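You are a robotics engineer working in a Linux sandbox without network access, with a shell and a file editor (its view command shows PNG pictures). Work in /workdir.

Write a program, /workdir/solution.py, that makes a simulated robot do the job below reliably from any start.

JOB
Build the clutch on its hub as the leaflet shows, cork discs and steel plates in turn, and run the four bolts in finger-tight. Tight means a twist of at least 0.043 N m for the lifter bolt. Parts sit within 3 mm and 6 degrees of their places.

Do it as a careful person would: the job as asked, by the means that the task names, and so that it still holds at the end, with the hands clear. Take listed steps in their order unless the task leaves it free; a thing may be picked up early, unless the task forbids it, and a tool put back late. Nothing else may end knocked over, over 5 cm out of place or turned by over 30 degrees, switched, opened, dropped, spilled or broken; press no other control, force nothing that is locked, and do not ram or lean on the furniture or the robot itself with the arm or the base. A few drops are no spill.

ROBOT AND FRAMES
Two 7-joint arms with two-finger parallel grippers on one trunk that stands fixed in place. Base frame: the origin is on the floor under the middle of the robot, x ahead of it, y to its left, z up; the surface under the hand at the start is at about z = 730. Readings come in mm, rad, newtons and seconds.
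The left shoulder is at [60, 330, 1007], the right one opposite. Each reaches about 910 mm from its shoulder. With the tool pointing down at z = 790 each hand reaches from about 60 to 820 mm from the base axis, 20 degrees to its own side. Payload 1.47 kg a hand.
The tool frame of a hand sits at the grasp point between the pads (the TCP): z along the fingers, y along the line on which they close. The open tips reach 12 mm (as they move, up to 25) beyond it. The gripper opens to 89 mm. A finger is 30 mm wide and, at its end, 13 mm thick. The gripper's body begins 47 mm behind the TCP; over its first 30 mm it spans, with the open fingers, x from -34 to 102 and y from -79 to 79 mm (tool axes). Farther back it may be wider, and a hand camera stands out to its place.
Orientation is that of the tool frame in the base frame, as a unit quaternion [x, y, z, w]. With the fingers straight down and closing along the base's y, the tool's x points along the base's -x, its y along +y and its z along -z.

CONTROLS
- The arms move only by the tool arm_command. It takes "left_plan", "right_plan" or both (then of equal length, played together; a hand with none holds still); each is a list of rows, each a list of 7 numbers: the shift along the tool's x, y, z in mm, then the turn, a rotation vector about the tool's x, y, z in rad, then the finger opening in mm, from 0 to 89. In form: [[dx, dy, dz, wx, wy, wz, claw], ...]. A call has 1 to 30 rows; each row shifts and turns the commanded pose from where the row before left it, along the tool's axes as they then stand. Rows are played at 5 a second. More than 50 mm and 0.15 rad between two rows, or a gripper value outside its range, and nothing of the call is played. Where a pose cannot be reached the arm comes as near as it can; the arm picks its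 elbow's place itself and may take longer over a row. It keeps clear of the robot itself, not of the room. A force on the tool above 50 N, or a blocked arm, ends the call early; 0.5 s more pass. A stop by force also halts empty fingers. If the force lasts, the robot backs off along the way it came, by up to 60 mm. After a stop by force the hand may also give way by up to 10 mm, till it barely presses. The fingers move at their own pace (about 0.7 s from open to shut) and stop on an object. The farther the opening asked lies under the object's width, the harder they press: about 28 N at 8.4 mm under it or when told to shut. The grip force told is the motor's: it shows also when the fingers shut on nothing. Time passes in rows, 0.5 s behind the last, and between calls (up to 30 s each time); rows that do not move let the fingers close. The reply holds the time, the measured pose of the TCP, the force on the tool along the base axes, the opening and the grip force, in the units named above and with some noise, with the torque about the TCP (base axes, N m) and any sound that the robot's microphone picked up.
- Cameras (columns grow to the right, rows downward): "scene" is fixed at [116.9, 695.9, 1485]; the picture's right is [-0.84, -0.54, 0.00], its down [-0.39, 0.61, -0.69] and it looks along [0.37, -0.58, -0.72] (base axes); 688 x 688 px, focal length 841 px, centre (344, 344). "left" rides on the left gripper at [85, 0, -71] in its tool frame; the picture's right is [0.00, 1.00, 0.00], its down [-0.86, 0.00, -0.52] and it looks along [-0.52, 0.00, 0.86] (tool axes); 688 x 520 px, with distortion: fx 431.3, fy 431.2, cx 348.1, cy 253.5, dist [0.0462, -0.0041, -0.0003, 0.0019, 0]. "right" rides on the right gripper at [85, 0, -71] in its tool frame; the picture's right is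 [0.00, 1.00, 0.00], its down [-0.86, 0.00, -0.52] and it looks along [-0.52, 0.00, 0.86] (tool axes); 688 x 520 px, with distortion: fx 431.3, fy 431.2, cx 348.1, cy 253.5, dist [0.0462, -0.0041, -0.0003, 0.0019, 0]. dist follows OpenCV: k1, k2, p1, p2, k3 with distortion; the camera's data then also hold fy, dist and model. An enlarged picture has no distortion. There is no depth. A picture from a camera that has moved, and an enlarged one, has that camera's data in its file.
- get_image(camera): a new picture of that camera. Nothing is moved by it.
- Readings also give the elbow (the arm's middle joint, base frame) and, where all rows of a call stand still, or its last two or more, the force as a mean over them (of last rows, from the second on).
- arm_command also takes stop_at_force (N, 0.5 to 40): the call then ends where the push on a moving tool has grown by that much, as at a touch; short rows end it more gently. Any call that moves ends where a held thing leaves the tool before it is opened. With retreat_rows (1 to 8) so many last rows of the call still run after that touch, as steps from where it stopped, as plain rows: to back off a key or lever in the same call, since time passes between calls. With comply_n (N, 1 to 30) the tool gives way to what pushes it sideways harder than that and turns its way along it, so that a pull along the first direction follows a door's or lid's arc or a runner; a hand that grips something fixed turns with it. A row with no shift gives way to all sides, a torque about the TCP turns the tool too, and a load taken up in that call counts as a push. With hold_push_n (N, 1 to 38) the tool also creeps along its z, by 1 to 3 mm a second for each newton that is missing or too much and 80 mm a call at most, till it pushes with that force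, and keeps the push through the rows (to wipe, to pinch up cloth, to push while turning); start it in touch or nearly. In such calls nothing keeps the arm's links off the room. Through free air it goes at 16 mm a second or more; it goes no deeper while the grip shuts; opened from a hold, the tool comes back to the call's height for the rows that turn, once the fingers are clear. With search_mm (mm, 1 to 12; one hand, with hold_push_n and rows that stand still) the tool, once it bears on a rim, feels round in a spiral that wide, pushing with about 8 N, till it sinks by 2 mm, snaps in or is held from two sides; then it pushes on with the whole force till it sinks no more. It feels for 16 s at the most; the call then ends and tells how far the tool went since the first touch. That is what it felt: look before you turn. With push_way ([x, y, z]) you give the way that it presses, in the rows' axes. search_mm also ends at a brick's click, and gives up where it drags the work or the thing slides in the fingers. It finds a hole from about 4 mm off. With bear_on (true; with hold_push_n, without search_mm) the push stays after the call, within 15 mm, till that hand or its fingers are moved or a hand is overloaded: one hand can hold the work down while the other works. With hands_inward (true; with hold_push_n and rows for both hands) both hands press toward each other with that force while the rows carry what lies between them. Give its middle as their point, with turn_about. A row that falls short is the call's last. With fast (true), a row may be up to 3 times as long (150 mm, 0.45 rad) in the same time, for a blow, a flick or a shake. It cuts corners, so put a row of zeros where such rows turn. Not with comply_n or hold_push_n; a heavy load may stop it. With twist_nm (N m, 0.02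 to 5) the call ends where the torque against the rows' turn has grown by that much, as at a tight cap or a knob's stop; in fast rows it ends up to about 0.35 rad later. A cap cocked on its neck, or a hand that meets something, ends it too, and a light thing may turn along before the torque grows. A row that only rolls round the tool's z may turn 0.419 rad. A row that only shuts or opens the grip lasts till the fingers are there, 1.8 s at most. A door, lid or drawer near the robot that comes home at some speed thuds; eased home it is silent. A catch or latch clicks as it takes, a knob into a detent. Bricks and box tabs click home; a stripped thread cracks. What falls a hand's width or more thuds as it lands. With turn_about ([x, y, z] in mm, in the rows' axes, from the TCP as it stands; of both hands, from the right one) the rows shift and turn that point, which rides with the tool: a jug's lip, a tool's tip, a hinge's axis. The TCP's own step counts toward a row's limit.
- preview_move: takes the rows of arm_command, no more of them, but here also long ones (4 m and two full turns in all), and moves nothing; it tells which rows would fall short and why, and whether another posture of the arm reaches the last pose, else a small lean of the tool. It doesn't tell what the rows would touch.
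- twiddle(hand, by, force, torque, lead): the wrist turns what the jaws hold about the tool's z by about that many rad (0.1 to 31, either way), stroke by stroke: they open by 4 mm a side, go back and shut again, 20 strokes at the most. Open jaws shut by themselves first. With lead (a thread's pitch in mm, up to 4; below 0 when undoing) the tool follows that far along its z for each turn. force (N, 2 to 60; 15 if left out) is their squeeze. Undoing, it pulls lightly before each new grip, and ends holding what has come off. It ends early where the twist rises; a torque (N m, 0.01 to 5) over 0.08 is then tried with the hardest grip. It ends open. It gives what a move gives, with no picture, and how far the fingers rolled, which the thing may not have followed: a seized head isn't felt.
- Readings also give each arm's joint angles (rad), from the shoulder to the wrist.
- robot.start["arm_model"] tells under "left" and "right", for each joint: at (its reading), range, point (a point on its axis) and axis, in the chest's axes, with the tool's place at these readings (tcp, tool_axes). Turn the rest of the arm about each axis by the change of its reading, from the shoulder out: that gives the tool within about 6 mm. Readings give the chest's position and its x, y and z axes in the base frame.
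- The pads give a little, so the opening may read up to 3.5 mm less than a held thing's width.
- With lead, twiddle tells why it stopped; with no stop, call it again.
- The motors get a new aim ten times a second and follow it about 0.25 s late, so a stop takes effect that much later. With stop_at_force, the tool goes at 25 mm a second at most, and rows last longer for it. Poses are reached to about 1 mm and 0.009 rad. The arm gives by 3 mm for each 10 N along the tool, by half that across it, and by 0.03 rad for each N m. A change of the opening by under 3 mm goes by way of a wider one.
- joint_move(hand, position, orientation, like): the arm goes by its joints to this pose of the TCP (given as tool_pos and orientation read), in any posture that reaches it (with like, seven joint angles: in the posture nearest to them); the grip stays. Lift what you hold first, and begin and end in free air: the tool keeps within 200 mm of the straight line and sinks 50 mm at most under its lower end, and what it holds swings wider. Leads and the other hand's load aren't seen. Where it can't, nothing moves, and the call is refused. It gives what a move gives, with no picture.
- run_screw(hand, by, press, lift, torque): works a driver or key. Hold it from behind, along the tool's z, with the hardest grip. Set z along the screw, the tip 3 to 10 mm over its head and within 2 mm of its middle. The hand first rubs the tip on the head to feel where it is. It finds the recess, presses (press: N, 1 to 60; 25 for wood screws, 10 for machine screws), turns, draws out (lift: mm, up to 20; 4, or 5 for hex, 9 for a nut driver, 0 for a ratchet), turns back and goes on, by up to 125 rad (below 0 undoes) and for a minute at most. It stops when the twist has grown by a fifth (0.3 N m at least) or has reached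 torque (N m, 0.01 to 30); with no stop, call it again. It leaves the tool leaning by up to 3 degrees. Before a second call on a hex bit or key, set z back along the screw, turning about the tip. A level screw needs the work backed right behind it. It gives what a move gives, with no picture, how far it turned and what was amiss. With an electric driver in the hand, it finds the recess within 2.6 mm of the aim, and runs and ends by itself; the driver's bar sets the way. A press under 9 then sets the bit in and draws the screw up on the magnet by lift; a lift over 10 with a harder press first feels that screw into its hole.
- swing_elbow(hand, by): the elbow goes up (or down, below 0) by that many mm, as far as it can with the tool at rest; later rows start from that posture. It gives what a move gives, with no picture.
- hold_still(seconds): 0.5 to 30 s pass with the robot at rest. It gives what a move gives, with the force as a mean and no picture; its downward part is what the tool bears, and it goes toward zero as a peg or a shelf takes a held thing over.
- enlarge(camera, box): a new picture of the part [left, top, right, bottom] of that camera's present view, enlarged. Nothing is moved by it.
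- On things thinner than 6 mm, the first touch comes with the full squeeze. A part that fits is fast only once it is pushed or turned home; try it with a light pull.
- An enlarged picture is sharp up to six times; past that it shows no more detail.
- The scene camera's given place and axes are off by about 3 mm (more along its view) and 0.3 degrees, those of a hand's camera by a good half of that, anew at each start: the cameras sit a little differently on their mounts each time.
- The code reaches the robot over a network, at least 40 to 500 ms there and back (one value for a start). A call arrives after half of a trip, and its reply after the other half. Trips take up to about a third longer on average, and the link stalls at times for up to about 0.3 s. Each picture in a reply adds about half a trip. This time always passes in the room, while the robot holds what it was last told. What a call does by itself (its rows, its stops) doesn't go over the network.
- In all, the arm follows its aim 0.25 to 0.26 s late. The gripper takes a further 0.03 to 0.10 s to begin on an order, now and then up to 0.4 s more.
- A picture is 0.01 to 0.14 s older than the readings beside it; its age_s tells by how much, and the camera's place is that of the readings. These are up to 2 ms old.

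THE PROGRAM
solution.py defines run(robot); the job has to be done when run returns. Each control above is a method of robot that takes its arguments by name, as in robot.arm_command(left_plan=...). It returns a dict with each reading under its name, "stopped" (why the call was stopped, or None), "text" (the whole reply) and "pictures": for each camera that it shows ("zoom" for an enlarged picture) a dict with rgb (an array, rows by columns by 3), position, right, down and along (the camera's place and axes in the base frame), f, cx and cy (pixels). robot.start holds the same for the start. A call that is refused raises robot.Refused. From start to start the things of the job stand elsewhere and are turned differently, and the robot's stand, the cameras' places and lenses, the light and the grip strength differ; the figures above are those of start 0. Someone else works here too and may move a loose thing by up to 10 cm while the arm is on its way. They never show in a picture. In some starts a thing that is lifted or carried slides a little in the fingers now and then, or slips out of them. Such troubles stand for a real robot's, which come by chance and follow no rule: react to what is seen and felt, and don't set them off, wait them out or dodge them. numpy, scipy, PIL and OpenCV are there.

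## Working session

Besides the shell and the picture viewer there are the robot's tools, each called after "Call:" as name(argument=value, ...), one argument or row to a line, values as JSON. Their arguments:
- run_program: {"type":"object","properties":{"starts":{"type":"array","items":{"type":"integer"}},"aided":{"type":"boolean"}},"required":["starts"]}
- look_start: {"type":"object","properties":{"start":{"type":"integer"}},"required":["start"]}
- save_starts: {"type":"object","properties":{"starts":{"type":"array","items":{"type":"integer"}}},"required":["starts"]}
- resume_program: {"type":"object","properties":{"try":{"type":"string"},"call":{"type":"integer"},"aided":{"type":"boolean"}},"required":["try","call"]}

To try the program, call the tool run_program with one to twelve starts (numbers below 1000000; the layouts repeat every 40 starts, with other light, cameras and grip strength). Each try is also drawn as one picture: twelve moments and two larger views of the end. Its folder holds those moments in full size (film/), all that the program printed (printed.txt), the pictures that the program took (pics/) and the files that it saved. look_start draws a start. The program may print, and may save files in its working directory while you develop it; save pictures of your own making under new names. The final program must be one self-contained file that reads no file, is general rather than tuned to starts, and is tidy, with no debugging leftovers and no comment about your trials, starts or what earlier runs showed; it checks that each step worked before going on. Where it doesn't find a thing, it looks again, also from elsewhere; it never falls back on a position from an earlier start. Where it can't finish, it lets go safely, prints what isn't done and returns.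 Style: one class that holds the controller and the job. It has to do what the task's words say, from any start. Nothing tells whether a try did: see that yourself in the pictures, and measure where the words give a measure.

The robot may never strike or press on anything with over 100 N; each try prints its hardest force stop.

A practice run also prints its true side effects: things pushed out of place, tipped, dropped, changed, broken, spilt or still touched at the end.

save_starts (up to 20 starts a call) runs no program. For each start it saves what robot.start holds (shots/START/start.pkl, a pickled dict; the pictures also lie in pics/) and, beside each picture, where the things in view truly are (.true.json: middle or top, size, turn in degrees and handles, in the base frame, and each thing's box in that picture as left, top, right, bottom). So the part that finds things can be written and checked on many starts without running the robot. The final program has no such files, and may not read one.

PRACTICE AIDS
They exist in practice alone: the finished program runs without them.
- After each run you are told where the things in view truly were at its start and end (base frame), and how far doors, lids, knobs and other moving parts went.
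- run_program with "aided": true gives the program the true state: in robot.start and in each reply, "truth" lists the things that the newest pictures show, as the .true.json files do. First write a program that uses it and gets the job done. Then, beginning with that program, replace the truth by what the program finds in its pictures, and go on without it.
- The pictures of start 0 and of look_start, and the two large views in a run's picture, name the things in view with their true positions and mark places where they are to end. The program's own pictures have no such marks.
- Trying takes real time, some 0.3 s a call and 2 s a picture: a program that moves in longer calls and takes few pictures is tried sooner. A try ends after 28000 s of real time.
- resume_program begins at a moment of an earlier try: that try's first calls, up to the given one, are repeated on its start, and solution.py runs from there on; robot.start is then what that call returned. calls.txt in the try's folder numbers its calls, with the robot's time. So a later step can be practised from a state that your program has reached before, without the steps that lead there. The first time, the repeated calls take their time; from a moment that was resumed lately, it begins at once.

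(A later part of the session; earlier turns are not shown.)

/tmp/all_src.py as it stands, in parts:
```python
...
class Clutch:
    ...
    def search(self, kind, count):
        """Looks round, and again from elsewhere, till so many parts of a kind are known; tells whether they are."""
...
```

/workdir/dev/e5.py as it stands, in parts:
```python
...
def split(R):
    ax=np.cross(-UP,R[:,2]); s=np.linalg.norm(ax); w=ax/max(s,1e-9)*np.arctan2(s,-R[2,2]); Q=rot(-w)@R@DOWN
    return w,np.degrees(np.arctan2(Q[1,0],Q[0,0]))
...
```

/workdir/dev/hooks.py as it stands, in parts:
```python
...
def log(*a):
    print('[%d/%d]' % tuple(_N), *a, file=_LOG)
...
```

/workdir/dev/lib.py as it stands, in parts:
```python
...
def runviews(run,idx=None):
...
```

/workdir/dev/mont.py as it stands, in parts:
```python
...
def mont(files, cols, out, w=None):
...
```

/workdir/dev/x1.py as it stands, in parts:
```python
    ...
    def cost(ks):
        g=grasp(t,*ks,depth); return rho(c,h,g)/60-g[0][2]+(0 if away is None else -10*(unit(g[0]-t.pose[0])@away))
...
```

View /workdir/view/a.png

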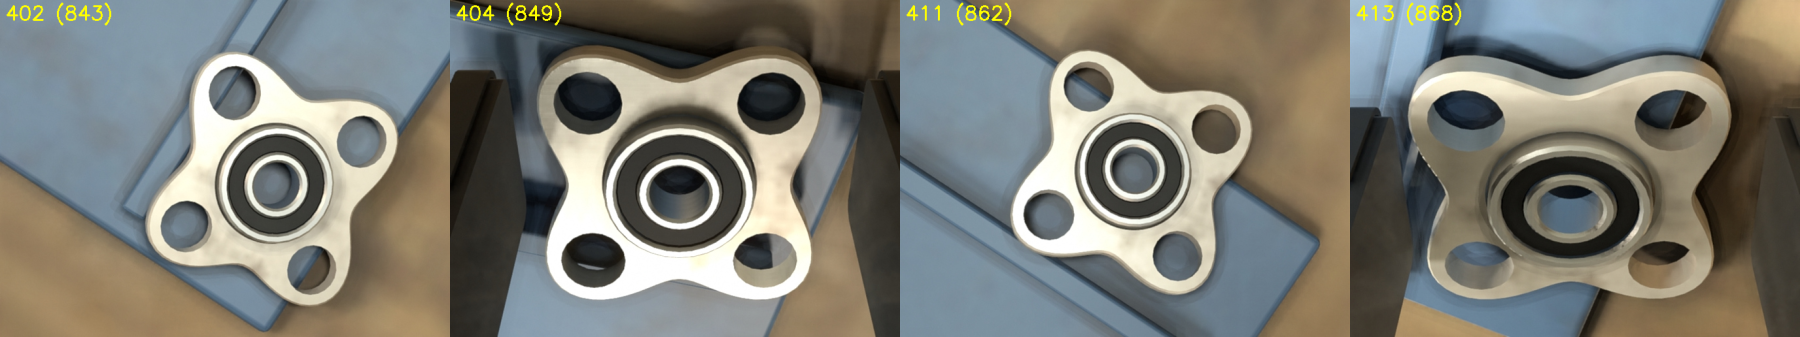

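```bash
cd /workdir/dev; timeout 300 python3 -u - <<'EOF'
import re,glob,os
rows=[]
for run in sorted(glob.glob('/workdir/runs/0[56]*_start*')):
    if not os.path.exists(run+'/log.txt'): continue
    cur=None
    for l in open(run+'/log.txt'):
        m=re.search(r'grip (\w+) (\w+) cost.* at \[([^\]]*)\] tilt (\d+) below (\S+) width (\S+) clash (\S+) z \[([^\]]*)\]',l)
        if m:
            cur=None
            if m[2]=='star': cur=dict(run=run.split('/')[-1],z=float(m[3].split()[2]),tilt=m[4],below=m[5],w=m[6],clash=m[7],tz=m[8].split()[2]); rows.append(cur)
        elif cur is not None:
            m=re.search(r'depth (\S+) of \S+ aside (\S+) push (\S+)',l)
            if m: cur['depth']=m[1]; cur['push']=m[3]
            m=re.search(r'shut (\S+) (\S+) \[.*, (\S+)\]',l)
            if m: cur['shut']=m[1]; cur['F']=m[2]; cur['Fz']=m[3]
            m=re.search(r'load sc (\S+) slid \[([^\]]*)\]',l)
            if m and 'slid' not in cur: cur['slid']=' '.join('%.0f'%float(x) for x in m[2].split())
            if 'left the tool' in l: cur['LEFT']=1
            if 'STEP' in l: cur=None
for r in sorted(rows,key=lambda r:(r['w'],r['below'])):
    if 'shut' in r: print(*[f'{k} {v}' if k!='run' else v for k,v in r.items()])
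EOF
sed -n '/def star_rim/,/^$/p' ../src/b_shapes.py | head -3; python3 - <<'EOF'
import pickle
from fake import *
V=runviews('064_start121',[364,404]); ims=[]
for i,v in V.items():
    im=v.rgb[...,::-1].copy(); ims.append(cv2.convertScaleAbs(im,alpha=1.8))
V=runviews('064_start121',range(1,8))
for i in (1,2): ims.append(cv2.convertScaleAbs(V[i].rgb[...,::-1].copy(),alpha=2.2))
mont(ims,2,'/workdir/view/a.png',688)
EOF
```

```text
064_start121 z 746.74 tilt 0 below 2.0 w 46.4 clash -2.8 tz -1. depth 1.5 push 0.3 shut 36.0 F 24.7 Fz 3.6
064_start121 z 747.89 tilt 0 below 2.0 w 46.4 clash -4.2 tz -1. depth 1.5 push -1.5 shut 24.9 F 24.8 Fz 7.6
064_start121 z 744.52 tilt 11 below 2.0 w 46.4 clash -2.9 tz -0.98 depth 2.1 push 1.0 LEFT 1 shut 0.0 F 20.6 Fz -0.5
064_start121 z 741.75 tilt 10 below 2.0 w 46.4 clash -2.6 tz -0.98 depth 2.4 push 0.3 shut 33.8 F 0.0 Fz 0.4
064_start121 z 739.48 tilt 0 below 2.0 w 46.4 clash -2.5 tz -1. depth 1.4 push -0.3 shut 24.7 F 25.0 Fz 9.0
064_start124 z 742.36 tilt 12 below 2.0 w 46.4 clash -1.2 tz -0.98 depth 1.6 push 0.5 shut 47.2 F 27.8 Fz -0.5 slid 1 -0 -0 0 0 -0
064_start126 z 746.02 tilt 3 below 2.0 w 46.4 clash -7.4 tz -1. depth 1.7 push -1.6 shut 46.6 F 27.4 Fz 0.3 slid -0 -0 0 0 -0 0
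064_start128 z 736.27 tilt 0 below 2.0 w 46.4 clash 0.6 tz -1. depth 2.2 push 0.4 shut 46.8 F 27.4 Fz -0.5 slid 0 -0 -0 -0 0 -0
064_start142 z 737.46 tilt 0 below 2.0 w 46.4 clash -6.6 tz -1. depth 2.1 push 0.7 shut 46.8 F 27.6 Fz 0.1 slid 0 0 0 -0 1 -0
064_start146 z 732.22 tilt 0 below 2.0 w 46.4 clash -1.3 tz -1. depth 3.2 push 0.5 shut 46.8 F 27.8 Fz 2.1 slid 0 -1 1 -0 0 -0
064_start149 z 739.94 tilt 12 below 2.0 w 46.4 clash -0.5 tz -0.98 depth 3.0 push 0.2 shut 46.6 F 27.8 Fz 0.7 slid -0 0 1 -0 -0 0
064_start121 z 746.0 tilt 13 below 3.5 w 46.4 clash -4.8 tz -1. depth 2.7 push 0.7 shut 0.1 F 18.8 Fz 10.4
064_start130 z 739.33 tilt 14 below 3.5 w 46.4 clash -0.4 tz -0.99 depth 3.1 push 0.2 shut 0.0 F 21.9 Fz 6.2
064_start134 z 735.26 tilt 7 below 3.5 w 46.4 clash -0.9 tz -0.93 depth 3.7 push 0.3 shut 38.6 F 21.0 Fz 4.4
064_start134 z 736.49 tilt 10 below 3.5 w 46.4 clash -1.9 tz -0.91 depth 2.7 push 0.5 shut 24.4 F 20.6 Fz 10.3
064_start121 z 747.17 tilt 0 below 2.0 w 59.6 clash -10.9 tz -1. depth 1.7 push -0.1 shut 24.9 F 25.0 Fz 11.7
064_start122 z 737.45 tilt 10 below 2.0 w 59.6 clash -3.3 tz -0.98 depth 2.6 push 0.2 shut 59.0 F 28.1 Fz -0.1 slid 0 0 -0 -1 0 -0
064_start126 z 736.74 tilt 0 below 2.0 w 59.6 clash -0.4 tz -1. depth 2.2 push -0.6 shut 58.9 F 27.7 Fz 0.1 slid 0 -1 -0 0 0 0
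064_start134 z 736.26 tilt 7 below 2.0 w 59.6 clash -3.6 tz -0.99 depth 1.4 push -0.6 shut 58.7 F 20.3 Fz 1.6 LEFT 1
064_start134 z 736.45 tilt 9 below 2.0 w 59.6 clash -2.7 tz -0.99 depth 1.9 push -0.8 shut 58.6 F 21.2 Fz 0.3 slid -0 -0 -0 0 -0 0
064_start121 z 739.68 tilt 3 below 2.5 w 59.6 clash -2.5 tz -0.96 depth 3.1 push 0.8 shut 24.9 F 24.8 Fz 12.3
064_start121 z 739.94 tilt 0 below 2.5 w 59.6 clash -3.4 tz -0.96 depth 3.0 push -0.7 shut 58.8 F 24.7 Fz 0.0 slid -0 1 -0 -1 -3 1
064_start127 z 739.53 tilt 11 below 2.5 w 59.6 clash -0.7 tz -0.81 depth 2.0 push 0.4 shut 58.9 F 28.1 Fz 1.7 slid 0 -0 0 0 -0 0
064_start130 z 736.08 tilt 9 below 2.5 w 59.6 clash -0.8 tz -0.99 depth 2.4 push 0.0 shut 58.9 F 27.8 Fz 0.0 slid -0 -0 0 -0 -0 -0
def star_rim():
    half = np.array([(20.4, 5), (22.2, 9), (23.2, 14.3), (22.5, 18.7)])
    slant = spoke(np.array([-25.0, -21, 0, 22]))[:, :2]
```

View /workdir/view/a.png

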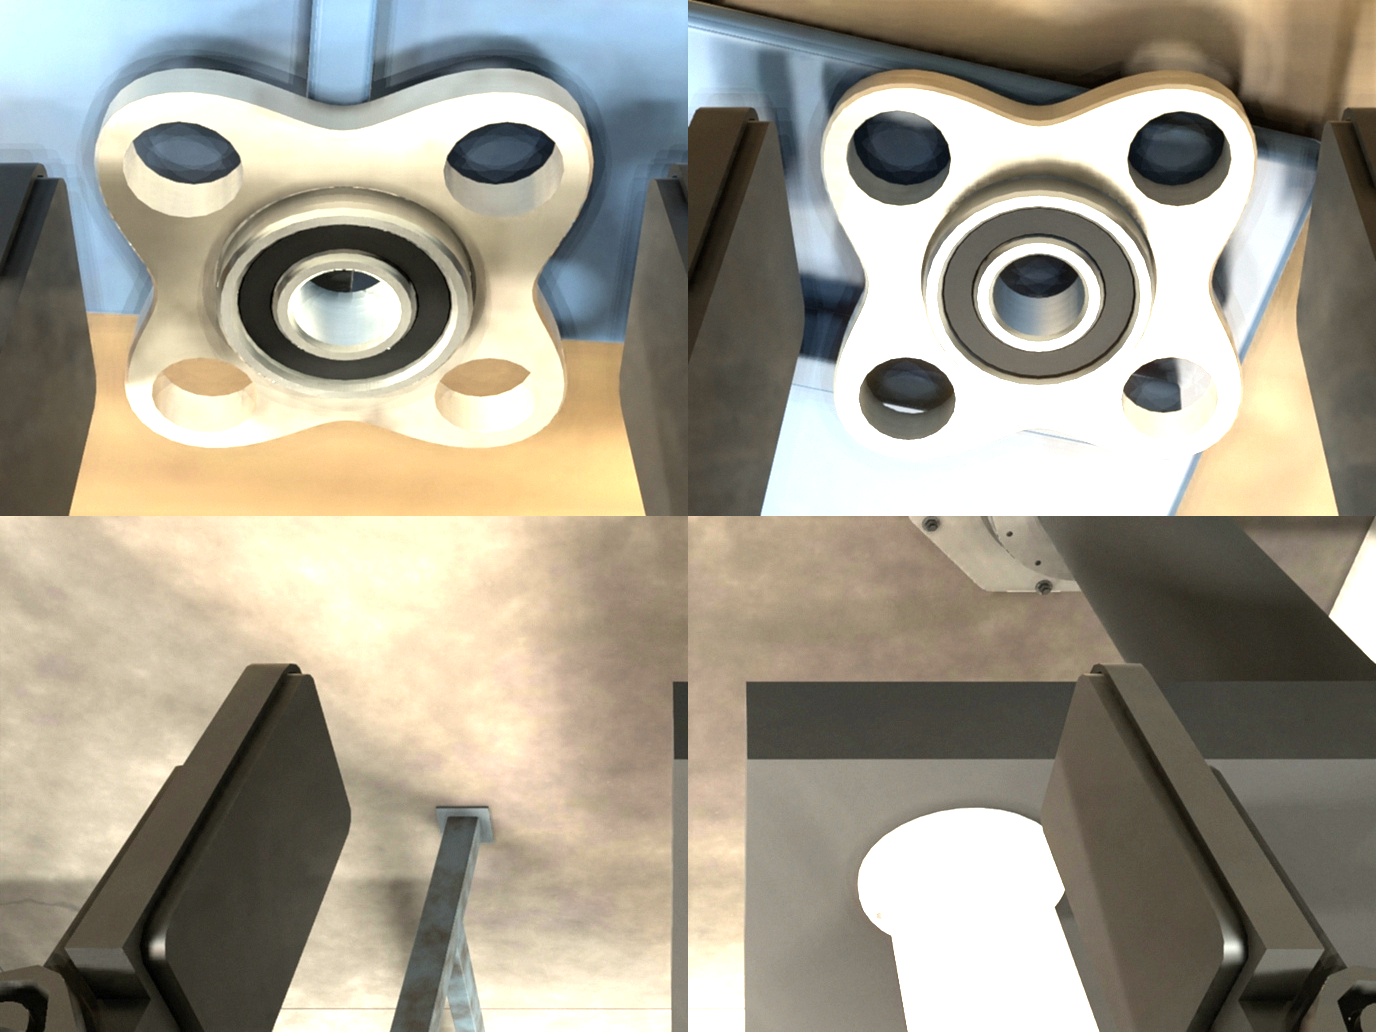

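```bash
cd /workdir; wc -l src/*; cat src/a_base.py src/b_shapes.py
```

```text
   114 src/a_base.py
   127 src/b_shapes.py
   286 src/c_fit.py
   117 src/d_hand.py
   221 src/e_room.py
   182 src/f_hint.py
   140 src/m_core.py
   180 src/n_travel.py
   157 src/o_find.py
   294 src/p_handle.py
   311 src/q_job.py
  2129 total
"""Builds a multi-plate clutch on its hub with two arms and their hand cameras.

Lengths are in mm, angles in radians unless a name or a docstring says degrees.
A pose is a pair (position, rotation matrix).
"""
from bisect import bisect
from functools import partial
from itertools import chain, islice, product
from operator import attrgetter, itemgetter
from types import SimpleNamespace as Record

import cv2
import numpy as np
from scipy.spatial.distance import cdist
from scipy.spatial.transform import Rotation

HANDS = ("left", "right")
RINGS, ROUND, SLIM = ("cork", "steel"), ("cork", "steel", "gold"), ("spring", "bolt")
UP = np.array([0.0, 0.0, 1.0])
FINGERS_DOWN = np.diag([-1.0, 1.0, -1.0])
TABLE = 730.0
BOARD_TOP, RIB_TOP = TABLE + 6, TABLE + 13
CRUISE = TABLE + 115
HOVER = 15.0
RELEASE = 5.5
ROLL = 23.0
FINGER_TIGHT = 0.1
OVERVIEW, CLOSE_VIEW = 390.0, 250.0
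LIKELY = 0.4
DRAW_BACK = 45.0
SLOPES = (90, 60, 45, 38, 32, 27, 23)
WORK_AREA = np.array([(-140.0, -465.0), (420.0, 520.0)])


# ---------------------------------------------------------------- geometry

def without(things, *left_out):
    return [thing for thing in things if all(thing is not other for other in left_out)]


def other_than(hand):
    return HANDS[1 - HANDS.index(hand)]


def unit(v):
    v = np.asarray(v, float)
    return v / np.maximum(norm(v), 1e-9)[..., None]


def norm(v):
    return np.sqrt(np.einsum("...i,...i->...", v, v))


def turn(vector):
    """Rotation matrix of a rotation vector."""
    return cv2.Rodrigues(np.array(vector, float))[0]


def turn_of(matrix):
    return cv2.Rodrigues(matrix)[0].ravel()


def about_x(degrees):
    return turn([np.radians(degrees), 0, 0])


def about_y(degrees):
    return turn([0, np.radians(degrees), 0])


def about_z(degrees):
    return turn([0, 0, np.radians(degrees)])


def swing(start, end):
    """The shortest rotation that takes one direction to another."""
    axis = np.cross(unit(start), unit(end))
    if norm(axis) < 1e-9:
        axis = np.cross(unit(start), [0.6, 0.8, 0.0]) * 1e-8
    return turn(unit(axis * 1e6) * np.arctan2(norm(axis), unit(start) @ unit(end)))


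def degrees_between(a, b):
    return np.degrees(np.arccos(np.clip(unit(a) @ unit(b), -1, 1)))


def wrap(value, period=360.0):
    return (value + period / 2) % period - period / 2


def heading(v):
    """Degrees from the x axis to a vector, seen from above."""
    return np.degrees(np.arctan2(v[1], v[0]))


def spoke(degrees):
    a = np.radians(degrees)
    return np.stack([np.cos(a), np.sin(a), 0 * a], -1)


def to_world(pose, points):
    return np.asarray(points, float) @ pose[1].T + pose[0]


def to_local(pose, points):
    return (np.asarray(points, float) - pose[0]) @ pose[1]


def compose(outer, inner):
    return to_world(outer, inner[0]), outer[1] @ inner[1]


def inverse(pose):
    return -pose[1].T @ pose[0], pose[1].T


# ------------------------------------------------------------------ shapes
# A shape has its origin under its middle and z along its axis. It is a set of
# edge points (place, tangent, normal of the wall, +1 for an upper edge or -1
# for a lower one, 1 if the edge looks the same at any turn about z) and a set
# of tubes (x, y, inner radius, outer radius, bottom, top) that hide edges.

def arc(radius, degrees, centre=(0, 0), hole=False):
    """Points of a circle at the given angles, with the normals of its wall."""
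    way = spoke(np.asarray(degrees, float).ravel())
    return way * radius + [*centre, 0], -way if hole else way


def circle(radius, count, centre=(0, 0), hole=False):
    return arc(radius, (np.arange(count) + 0.5) * 360 / count, centre, hole)


def repeated(points, normals, count, first=0.0):
    turns = [about_z(first + 360 / count * k) for k in range(count)]
    flat = [np.c_[np.array(a, float), np.zeros(len(a))] for a in (points, normals)]
    return tuple(np.vstack([a @ t.T for t in turns]) for a in flat)


def edge(contour, z, side=1, is_round=False):
    points, normals = contour
    tags = np.tile([side, is_round], (len(points), 1))
    return np.c_[points + z * UP, np.cross(UP, normals), normals, tags]


def wall(contour, bottom, top, is_round=False):
    return np.vstack([edge(contour, top, 1, is_round), edge(contour, bottom, -1, is_round)])


def shape(edges, tubes, period, flanks=()):
    tubes = np.array(tubes, float)
    return Record(edges=np.vstack(edges), tubes=tubes, period=period, flanks=flanks,
                  radius=(norm(tubes[:, :2]) + tubes[:, 3]).max(), height=tubes[:, 5].max())


def twelfths(*offsets):
    return np.add.outer(np.arange(12) * 30.0, offsets)


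def teeth(root, tip, width):
    """Tips and flanks of twelve square teeth."""
    way, half, middle = np.sign(tip - root), width / 2, (root + tip) / 2
    return repeated([(tip, -half / 2), (tip, half / 2), (middle, -half), (middle, half)],
                    [(way, 0), (way, 0), (0, -1), (0, 1)], 12)


def star_rim():
    half = np.array([(20.4, 5), (22.2, 9), (23.2, 14.3), (22.5, 18.7)])
    slant = spoke(np.array([-25.0, -21, 0, 22]))[:, :2]
    return repeated([(19, 0), *half, (21.1, 21.1), *half[:, ::-1]],
                    [(1, 0), *slant, (0.707, 0.707), *slant[:, ::-1]], 4)


def hub_shape():
    sides = ([(58.6, y) for y in range(-60, 61, 15)], [(x, 68.4) for x in range(-48, 49, 16)])
    edges = [wall(circle(51.8, 60), FLANGE_TOP - 4, FLANGE_TOP, True),
             edge(circle(36.1, 48), DRUM_TOP, 1, True),
             edge(circle(34.2, 48, hole=True), DRUM_TOP, 1, True),
             edge(repeated(sides[0], [(1, 0)] * len(sides[0]), 2), 0),
             edge(repeated(sides[1], [(0, 1)] * len(sides[1]), 2), 0)]
    edges += [edge(circle(3.15, 12, p, hole=True), POST_TOP) for p in POSTS]
    posts = [(*p, 0, 5, 30, POST_TOP) for p in POSTS]
    tubes = [(0, 0, 0, 51.8, FLANGE_TOP - 4, FLANGE_TOP), (0, 0, 34.2, 36.1, FLANGE_TOP, DRUM_TOP),
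             (0, 0, 34.2, 39, FLANGE_TOP, DRUM_TOP - 6), (0, 0, 0, 25, 0, FLANGE_TOP),
             *[(*screw, 0, 7.5, 0, 5.5) for screw in SCREWS]]
    return shape(edges, tubes + posts, 180, [(*p, 5, DRUM_TOP + 2, POST_TOP - 2) for p in POSTS])


def bolt_shape():
    corners = [[*(5.77 * spoke(angle) + z * UP), *UP, *spoke(angle + slant), 0, 0]
               for angle in np.arange(30.0, 360, 60) for z, slant in ((15.5, -25), (16.7, 25), (17.9, -25), (19.1, 25))]
    edges = [edge(circle(4.45, 16), 21, 1, True), wall(circle(7, 28), 13, 14.15, True),
             edge(circle(2.8, 14), 0.9, -1, True), corners,
             edge(repeated([(5, -1.73), (5, 0), (5, 1.73)], [(1, 0)] * 3, 6), 20.4)]
    return shape(edges, [(0, 0, 0, 3, 0, 13), (0, 0, 0, 7, 13, 14.15), (0, 0, 0, 5.2, 14.15, 20.4)], 60,
                 [(0, 0, 2.8, 1, 12)])


def coil(turns=5.5, end=0.9, rise=2.05, radius=6.8, low=1.08):
    """The middle of a spring's wire; the coils at its ends lie closer."""
    along = np.linspace(0, turns, int(turns * 64))
    heights = np.interp(along, [0, end, turns - end, turns], [low, low + rise, 22 - low - rise, 22 - low])
    return radius * spoke(360 * along) + heights[:, None] * UP


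COIL, WIRE = coil(), 1.06
POST = 14.85
POSTS = [(POST, POST), (-POST, -POST), (-POST, POST), (POST, -POST)]
SCREWS = list(product((-48, 48), (-58, 58)))
FLANGE, CORK_TEETH, FLANGE_TOP, DRUM_TOP, POST_TOP = 51.8, 57.0, 26.0, 51.8, 71.6
BASE_SIZE, BASE_TOP, BOLT_SEAT, SHANK = np.array([58.6, 68.4]), TABLE + 8, 61.7, 6.0
STEPS = [*[(RINGS[k % 2], (0, 0, FLANGE_TOP - 0.2 + 2.22 * k)) for k in range(7)], ("gold", (0, 0, 41.8)),
         *[("spring", (*post, 46.0)) for post in POSTS], ("star", (0, 0, 68.2)), *[("bolt", (*post, 68.0)) for post in POSTS]]
NAMES = {"cork": "cork disc", "steel": "steel plate", "gold": "pressure plate", "spring": "spring",
         "star": "star plate", "bolt": "bolt"}
SHAPES = {
    "hub": hub_shape(),
    "posts": shape([edge(circle(3.15, 24, p, hole=True), POST_TOP) for p in POSTS],
                   [(*p, 0, 5, 30, POST_TOP) for p in POSTS], 90),
    "cork": shape([edge(arc(50.7, twelfths(3.5, 11, 19, 26.5)), 3, 1, True),
                   edge(circle(40.7, 48, hole=True), 3, 1, True),
                   edge(circle(40.05, 48, hole=True), 2.1, 1, True),
                   edge(circle(40.05, 48, hole=True), 0.7, -1, True),
                   edge(teeth(52, 57, 11.2), 2.3)],
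                  [(0, 0, 40.1, 51, 0, 3)], 30),
    "steel": shape([wall(circle(51.1, 72), 0, 2, True),
                    wall(arc(40.2, twelfths(8, 15, 22), hole=True), 0, 2, True),
                    edge(teeth(40.2, 37.3, 6.2), 2)],
                   [(0, 0, 40.2, 51.1, 0, 2)], 30),
    "gold": shape([edge(circle(51.5, 60), 13.4, 1, True), edge(circle(52.9, 60), 12, 1, True),
                   edge(circle(52.9, 60), 1, -1, True),
                   edge(circle(29.7, 40, hole=True), 12.6, 1, True),
                   edge(circle(11.3, 20, hole=True), 3.4, 1, True),
                   *[edge(circle(5.5, 12, p, hole=True), 3.4) for p in POSTS]],
                  [(0, 0, 29.3, 53, 0, 12.4), (0, 0, 11.3, 30, 0, 3.4)], 90),
    "star": shape([wall(star_rim(), 0.4, 4.7),
                   edge(circle(10.45, 28), 7.5, 1, True), edge(circle(7, 20), 7.5, 1, True),
                   *[edge(circle(5.5, 12, p, hole=True), 5) for p in POSTS]],
                  [(0, 0, 5, 13, 0, 7.7), *[(*p, 5.5, 8.5, 0, 5) for p in POSTS]], 90),
    "spring": shape([wall(circle(6.85, 24), 1.8, 20.2, True)], [(0, 0, 5.7, 8, 0, 22)], 360),
    "bolt": bolt_shape(),
}
```

```bash
cd /workdir; cat src/d_hand.py src/e_room.py
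```

```text
# ------------------------------------------------------------- hand and arm

CAMERA_WAY = unit([-0.5175, 0, 0.8557])
MOUNT = (np.array([85.0, 0, -71]), np.array([[0, 1, 0], np.cross(CAMERA_WAY, [0, 1, 0]), CAMERA_WAY]).T)
FRAME = np.array([688, 520])
LENS_FOCAL, LENS_CENTRE = 431.3, np.array([348.1, 253.5])
WIDE_OPEN = 89.0


def tip_reach(opening):
    """How far the finger tips stand beyond the tool's origin."""
    return np.sqrt(52.7 ** 2 - (opening / 2 - 9.5) ** 2) - 27.3


def hand_boxes(opening, shut=None):
    """Boxes (low corner, high corner) that the hand fills as it shuts; in its tool frame, fingers first."""
    shut = opening if shut is None else shut
    half, tip = opening / 2, max(tip_reach(opening), tip_reach(shut))
    finger = [((-15.5, shut / 2, tip - 57), (15.5, half + 9.5, tip)),
              ((-15.5, shut / 2, tip - 57), (15.5, half + 12.8, tip - 4)),
              ((-16, half, -95), (16, 44 + 0.82 * half, tip - 35 - half / 2))]
    mirrored = [((x0, -y1, z0), (x1, -y0, z1)) for (x0, y0, z0), (x1, y1, z1) in finger]
    body = [((-38, -52, -160), (38, 52, -46)), ((30, -16, -102), (109, 16, -60)),
            ((-58, -25, -122), (-30, 25, -80)), ((-48, -48, -290), (48, 48, -160))]
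    return np.array([box for pair in zip(finger, mirrored) for box in pair] + body, float)


def box_corners(boxes):
    return np.stack([boxes[..., corner, [0, 1, 2]] for corner in product((0, 1), repeat=3)], -2)


def finger_outline(opening):
    """Places and tangents of the fingers' outline as the hand camera sees it."""
    half, tip = opening / 2, tip_reach(opening)
    rows = []
    for side in (-1, 1):
        rows += [(x, side * half, tip - 1.2, 1, 0, 0) for x in np.arange(-10, 10.1, 1.5)]
        rows += [(-15, side * half, tip - z, 0, 0, 1) for z in np.arange(6, 26, 1.5)]
        rows += [(16, side * (half + 6.8), tip - z, 0, 0, 1) for z in np.arange(5, 17, 1.5)]
        rows += [(15.03, side * (half + y), tip - 1.38, 0, 1, 0) for y in np.arange(3, 6.1, 0.4)]
    rows = np.array(rows)
    return rows[:, :3], rows[:, 3:]


def mount_from_fingers(views, opening):
    """The pose of a hand camera in its tool frame that puts the fingers where these views show them."""
    points, tangents = finger_outline(opening)
    shift = np.zeros(3)
    for search in (2.5, 0.5, 0):
        found = []
        for view in views:
            view.pose = (MOUNT[0] + shift, MOUNT[1])
            seen = in_sight(view, points)
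            pixels, normals, slopes = edge_frames(view, points[seen], tangents[seen], 0)
            found.append((view, pixels, normals, -slopes[:, :3]))
        slopes = np.vstack([item[3] for item in found])
        if search:
            reach = 9 * search * norm(slopes).max() / 3
            profiles = [edge_profiles(*item[:3], reach, reach / 40) for item in found]
            offsets, worth = profiles[0][0], np.minimum(np.vstack([p[1] for p in profiles]), 1)
            trials = np.random.default_rng(0).normal(size=(20000, 3)) * search
            columns = np.rint((trials @ slopes.T - offsets[0]) / (reach / 40)).astype(int)
            scores = worth[np.arange(len(worth)), np.clip(columns, 0, len(offsets) - 1)].mean(1)
            shift = shift + trials[scores.argmax()]
        else:
            offsets, trust = np.hstack([nearest_edges(*item[:3], 4.0) for item in found])
            shift = shift + np.linalg.lstsq(slopes * trust[:, None], offsets * trust, rcond=None)[0]
    return MOUNT[0] + shift, MOUNT[1]


def arm_chain(model, angles):
    """Points and axes of the joints, and the tool's pose, for these joint angles."""
    origin, axes = model.chest, np.eye(3)
    points, ways = [], []
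    for way, point, angle in zip(model.axes, model.points, angles - model.at):
        points.append(axes @ point + origin)
        ways.append(axes @ way)
        step = turn(way * angle)
        origin, axes = origin + axes @ (point - step @ point), axes @ step
    return np.array(points), np.array(ways), compose((origin, axes), model.tool)


def arm_angles(model, pose, lean=0.0):
    """Joint angles for a tool pose with the elbow up and leaning inward by so many mm, or None."""
    wrist = pose[0] - 247 * pose[1][:, 2] - model.shoulder
    if norm(wrist) > 720:
        return None
    bearing = heading(wrist)
    inward = spoke(bearing + 90) * model.side
    angles = np.array([model.side * np.radians(bearing), 0.2, 0, 1.7, 0, 1.5, 0])
    left = arm_chain(model, angles)[2][1].T @ pose[1]
    angles[6] = model.side * np.arctan2(left[1, 0] - left[0, 1], left[0, 0] + left[1, 1])
    for leaning in (False, True) if lean else (False,):
        for _ in range(30):
            points, ways, tool = arm_chain(model, angles)
            if leaning:
                row = np.r_[np.cross(ways[:3], points[3] - points[:3]) @ inward, 0, 0, 0, 0]
                off = lean - (points[3] - model.shoulder) @ inward
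            else:
                row, off = np.eye(7)[2] * 200, -200 * angles[2]
            miss = np.r_[pose[0] - tool[0], 200 * turn_of(pose[1] @ tool[1].T), off]
            if norm(miss) < 0.05:
                break
            slopes = np.vstack([np.cross(ways, tool[0] - points).T, 200 * ways.T, row])
            step = np.linalg.solve(slopes.T @ slopes + 9 * np.eye(7), slopes.T @ miss)
            angles = angles + step * min(1, 0.4 / abs(step).max())
    angles[6] = wrap(angles[6], 2 * np.pi)
    inside = (angles > model.limits[:, 0] + 0.1) & (angles < model.limits[:, 1] - 0.1)
    return angles if norm(miss[:6]) < 0.3 and inside.all() and angles[3] > 0.6 else None


def forearm_edge(points, ways):
    """The least y of the right forearm, whose motor stands out sideways at the elbow."""
    along = unit(points[4] - points[3])
    return min((points[3] - 120 * ways[3])[1] - 32, (points[3] + 100 * along - 100 * ways[3])[1] - 45)


# ------------------------------------------------------------ room and grips
# Obstacles are rows of x, y, z and a radius.

def surface(model):
    """Points spread over a shape, a few mm apart."""
    points = [model.edges[:, :3]]
    for x, y, inner, outer, bottom, top in model.tubes:
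        for radius in np.linspace(inner, outer, int((outer - inner) / 6) + 2):
            levels = int((top - bottom) / 6) + 2 if radius in (inner, outer) else 2
            ring = circle(radius, max(6, int(radius * 1.8)), (x, y))[0]
            points += [ring + z * UP for z in np.linspace(bottom, top, levels)]
    points = np.vstack(points)
    return points[np.unique(np.rint(points / [2, 2, 1]), axis=0, return_index=True)[1]]


SURFACES = {kind: surface(model) for kind, model in SHAPES.items()}
BASE_PLATE = np.mgrid[-56:57:4, -66:67:4, -3:-2].reshape(3, -1).T


def skin(thing):
    return to_world(thing.pose, SURFACES[thing.kind])


def middle(thing):
    return to_world(thing.pose, UP * SHAPES[thing.kind].height / 2)


def balls(points, radius):
    return np.c_[points, np.full(len(points), radius)]


def box_gaps(boxes, points, radii):
    """For each box, how far the nearest ball is from it; below zero if one is inside."""
    low, high = np.float32(boxes.transpose(1, 2, 0)[..., None])
    coordinates = np.ascontiguousarray(points.T[:, None], np.float32)
    outside = np.maximum(low - coordinates, coordinates - high)
    return (np.sqrt((np.maximum(outside, 0) ** 2).sum(0)) + np.minimum(outside.max(0), 0) - radii).min(1, initial=99.0)


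def ball_gap(first, second):
    if not len(first) or not len(second):
        return 99.0
    return (cdist(first[:, :3], second[:, :3]) - first[:, 3:] - second[:, 3]).min()


def arm_balls(points):
    """Balls that fill an arm from the elbow to the wrist."""
    return balls(np.vstack([np.linspace(points[3], points[4], 7), np.linspace(points[4], points[6], 3)[1:]]), 55)


def poses_between(start, end, step):
    """Poses along a straight line, both ends included, at most a step apart."""
    change = change_between(start, end)
    count = int(max(1, np.ceil(norm(change[:3]) / step), np.ceil(norm(change[3:]) / 0.12)))
    return [moved(start, change * k / count) for k in range(count + 1)]


def hand_axes(yaw, lean):
    """Tool axes; a positive lean raises the camera, and at yaw 180 the camera is ahead."""
    return about_z(yaw) @ about_y(lean) @ FINGERS_DOWN


def make_grip(thing, frame, yaw, lean, point, below, width, cost, across=None, play=7.0, squeeze=None, least=None):
    """A grip on a point, with the fingers reaching so far below it along the frame's z.

    The point lies so far across the pads from their middle; left out, it lies over their lowest corner.
    """
    axes, slant = frame @ hand_axes(yaw, lean), np.radians(abs(lean))
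    if across is None:
        across = np.sign(lean) * min(below / (2 * np.sin(slant) + 1e-9) - 16, 0)
        back = (below - (16 - abs(across)) * np.sin(slant)) / np.cos(slant)
    else:
        back = below * np.cos(slant)
    pose = (point - axes @ [across, 0, tip_reach(width) - back], axes)
    return Record(local=compose(inverse(thing.pose), pose), way=frame[:, 2], width=width, cost=cost,
                  opening=width + play, claw=0.0 if squeeze is None else width - squeeze,
                  point=to_local(thing.pose, point), below=below, least=below - 1.2 if least is None else least,
                  floored=False)


def rim_grips(thing):
    """Pinches across the rim of a disc or plate, with upright fingers or with their corners.

    The farther the fingers reach past the rim, the surer the grip; the last resort is to feel for what lies under it.
    """
    cork, half = thing.kind == "cork", SHAPES[thing.kind].height / 2
    outer = CORK_TEETH if cork else 51.1
    for lean, reach, cost in ((0, 3, 0), (30, 5, 3), (45, 5, 3), (0, 1.7, 3), (45, 2.7, 6), (0, -0.5, 7), (30, -0.5, 12)):
        inner, least = 40.1 if lean else 37.3, max(-0.8, reach - 1.2 - 0.5 * thing.failures)
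        for angle, side in product(range(15 if lean and not cork else 0, 360, 30), (-90, 90)):
            point = to_world(thing.pose, spoke(float(angle)) * (inner + outer) / 2 + half * UP)
            grip = make_grip(thing, thing.pose[1], angle + side, lean, point, half + reach, outer - inner, cost,
                             None if lean else 0, squeeze=7.5, least=half + least)
            grip.floored = reach < 0
            yield grip


def plate_grips(thing):
    """Pinches across the raised rim of the pressure plate."""
    for angle, side, (rank, lean) in product(range(0, 360, 15), (-90, 90), enumerate((30, 45))):
        point = to_world(thing.pose, spoke(float(angle)) * 41 + 9.5 * UP)
        yield make_grip(thing, thing.pose[1], angle + side, lean, point, 4.0, 23.7, rank, least=1.5)


def star_grips(thing):
    """Grips over two sides of the star plate, or over two opposite lobes."""
    point = to_world(thing.pose, 2.5 * UP)
    for yaw, (lean, cost) in product(range(0, 360, 90), ((0, 0), (15, 3), (-15, 4), (30, 4), (45, 5))):
        yield make_grip(thing, thing.pose[1], yaw + 45, lean, point, 2.5 if lean else 2, 59.6, cost + 1, play=8)
        if abs(lean) < 20:
            yield make_grip(thing, thing.pose[1], yaw, lean, point, 3.5 if lean else 2, 46.4, cost, play=8)


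def standing_grips(thing):
    """Grips on the upper end of a spring or bolt that stands: its coils, the flats of its head or its shank."""
    head_up = thing.kind == "bolt" and thing.pose[1][2, 2] > 0
    if thing.kind == "spring":
        point, below, width, leans = middle(thing) + 5 * UP, 7, 16, ((30, 0), (15, 1), (42, 2), (0, 3))
    elif head_up:
        point, below, width, leans = to_world(thing.pose, 18.5 * UP), 3.5, 10.5, ((15, 0), (0, 1), (30, 1), (42, 3))
    else:
        point, below, width, leans = to_world(thing.pose, 3.5 * UP), 5, 5.8, ((0, 0), (35, 1), (45, 1))
    frame = thing.pose[1] if head_up else np.eye(3)
    for yaw in range(0, 360, 15):
        askew = head_up * abs(wrap(yaw - 30, 60)) / 15
        for lean, cost in leans:
            yield make_grip(thing, frame, yaw, lean, point, below, width, cost + askew, play=9)
        for lean, across in ((0, -10), (0, 10), (-10, -10), (10, 10)):
            yield make_grip(thing, frame, yaw, lean, point, min(below, 4.5), width, 4 + askew, across, play=9)


def lying_grips(thing):
    """Grips across a spring or bolt that lies or leans, or on its ends; those from far behind let it be stood up."""
    spring = thing.kind == "spring"
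    for way in thing.pose[1][:, 2] * [[1], [-1]]:
        point, width = (middle(thing) + 3.5 * way, 16) if spring else (to_world(thing.pose, 13.6 * UP), 13.5)
        for lean, across, cost in ((60, None, 0.5), (52, None, 0.5), (45, None, 1.5), (35, None, 2), (20, None, 1),
                                   (-20, None, 2), (0, 0, 0), (0, -9, 1), (0, 9, 1), (10, 10, 2), (-10, -10, 2)):
            yield make_grip(thing, np.eye(3), heading(way), lean, point, 5, width, cost, across, play=9.5, least=1)
        for lean, across in ((0, 0), (0, -10), (0, 10), (10, 10), (-10, -10)) if not stands(thing) else ():
            yield make_grip(thing, np.eye(3), heading(way) + 90, lean, middle(thing), 4, 21.5, 4, across, play=9, least=2)


def stands(thing, degrees=37):
    return abs(thing.pose[1][2, 2]) > np.cos(np.radians(degrees))


def grips_on(thing):
    makers = {"cork": rim_grips, "steel": rim_grips, "gold": plate_grips, "star": star_grips}
    if thing.kind in makers:
        return list(makers[thing.kind](thing))
    return [*standing_grips(thing)] * int(stands(thing)) + [*lying_grips(thing)] * (not stands(thing, 10))


def as_load(thing, tool, width):
    """A thing as it sits in a hand; a spring's axis is taken to point toward the hand."""
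    held = compose(inverse(tool), thing.pose)
    if thing.kind == "spring" and held[1][2, 2] > 0:
        held = compose(held, (SHAPES["spring"].height * UP, about_y(180)))
    return Record(kind=thing.kind, held=held, width=width)


def tipping(kind, axes):
    """The rotation vector that takes a part with these axes to the nearest way in which it can rest."""
    tilt = degrees_between(axes[:, 2], UP)
    rests = {"spring": (0, 90, 180), "bolt": (0, 72)}.get(kind, (0,))
    return unit(np.cross(UP, axes[:, 2])) * np.radians(min((rest - tilt for rest in rests), key=abs))


def over_base(hub, point, margin=0.0):
    return (abs(to_local(hub.pose, point)[:2]) < BASE_SIZE + margin).all()


def clear_run(thing, way, obstacles, floor):
    """How far a thing has to be pushed one way till it stands free, or None if it meets something first."""
    points, centre = skin(thing), middle(thing)
    radius = norm((points - centre)[:, :2]).max()
    above = obstacles[obstacles[:, 2] + obstacles[:, 3] > floor + 3.5]
    beside = above[above[:, 2] - above[:, 3] < floor + 15]
    lengths = np.arange(0.0, 84, 4)
    free, passing = ((cdist((centre + np.outer(lengths, way))[:, :2], group[:, :2]) - group[:, 3]).min(1, initial=99.0)
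                     for group in (above, beside))
    unhindered = np.minimum.accumulate(passing) > min(radius - 2, 6, passing[0] - 0.5)
    return min(lengths[unhindered & (lengths > 12) & (free > radius + 1.5)], default=None)


def shoves_for(thing, obstacles, hub):
    """Pushes with the side of one slanting finger of the open hand, or of both fingers shut.

    The finger lands a little way out, goes in behind the thing till its tip is past the middle, and moves sideways.
    """
    points, centre = skin(thing), middle(thing)
    on_base = over_base(hub, centre)
    floor = BASE_TOP if on_base else points[:, 2].min()
    for angle in range(0, 360, 10):
        way = spoke(float(angle))
        length = clear_run(thing, way, obstacles, floor)
        if length is None:
            continue
        drops = on_base and not over_base(hub, centre + length * way, -3)
        behind = centre - way * (((centre - points) @ way).max() + 20.5)
        level = BASE_TOP if over_base(hub, behind, 15) else floor
        for side, flip, bite, (rank, slope) in product((-90, 90), (-1, 1), (10, 8, 6, 4, 2), enumerate(SLOPES)):
            ahead, slant, opening = spoke(angle + side + 0.0), np.radians(slope), WIDE_OPEN * (slope < 50)
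            along = ahead * np.cos(slant) - UP * np.sin(slant)
            axes = np.c_[flip * way, np.cross(along, flip * way), along]
            tip = np.r_[(behind + bite * ahead)[:2], level + 0.7 + max([9.5, 12.8] * np.cos([slant]) - [0, 4] * np.sin([slant]))]
            start = (tip - axes @ [0, -np.sign(axes[2, 1]) * opening / 2, tip_reach(opening)], axes)
            cost = (length / 25 + 0.3 * rank + 1.5 * (slope < 25) + 0.15 * (9 - bite) ** 2 + 3 * max(0, -way[0])
                    + 1.5 * drops + 4 * (level > points[:, 2].max() - 4))
            yield Record(start=start, inward=12 * ahead * (slope < 40), way=way, length=length + 6, opening=opening, cost=cost)


def stops_of(shove):
    """Poses along a shove: the push first, then the ways in and out."""
    (position, axes), push = shove.start, shove.length * shove.way
    offsets = [*np.linspace(0 * push, push, 7), *(end - shove.inward - back * axes[:, 2]
                                                  for end in (push, 0 * push) for back in (0, 20, DRAW_BACK))]
    return [(position + offset, axes) for offset in offsets]
```

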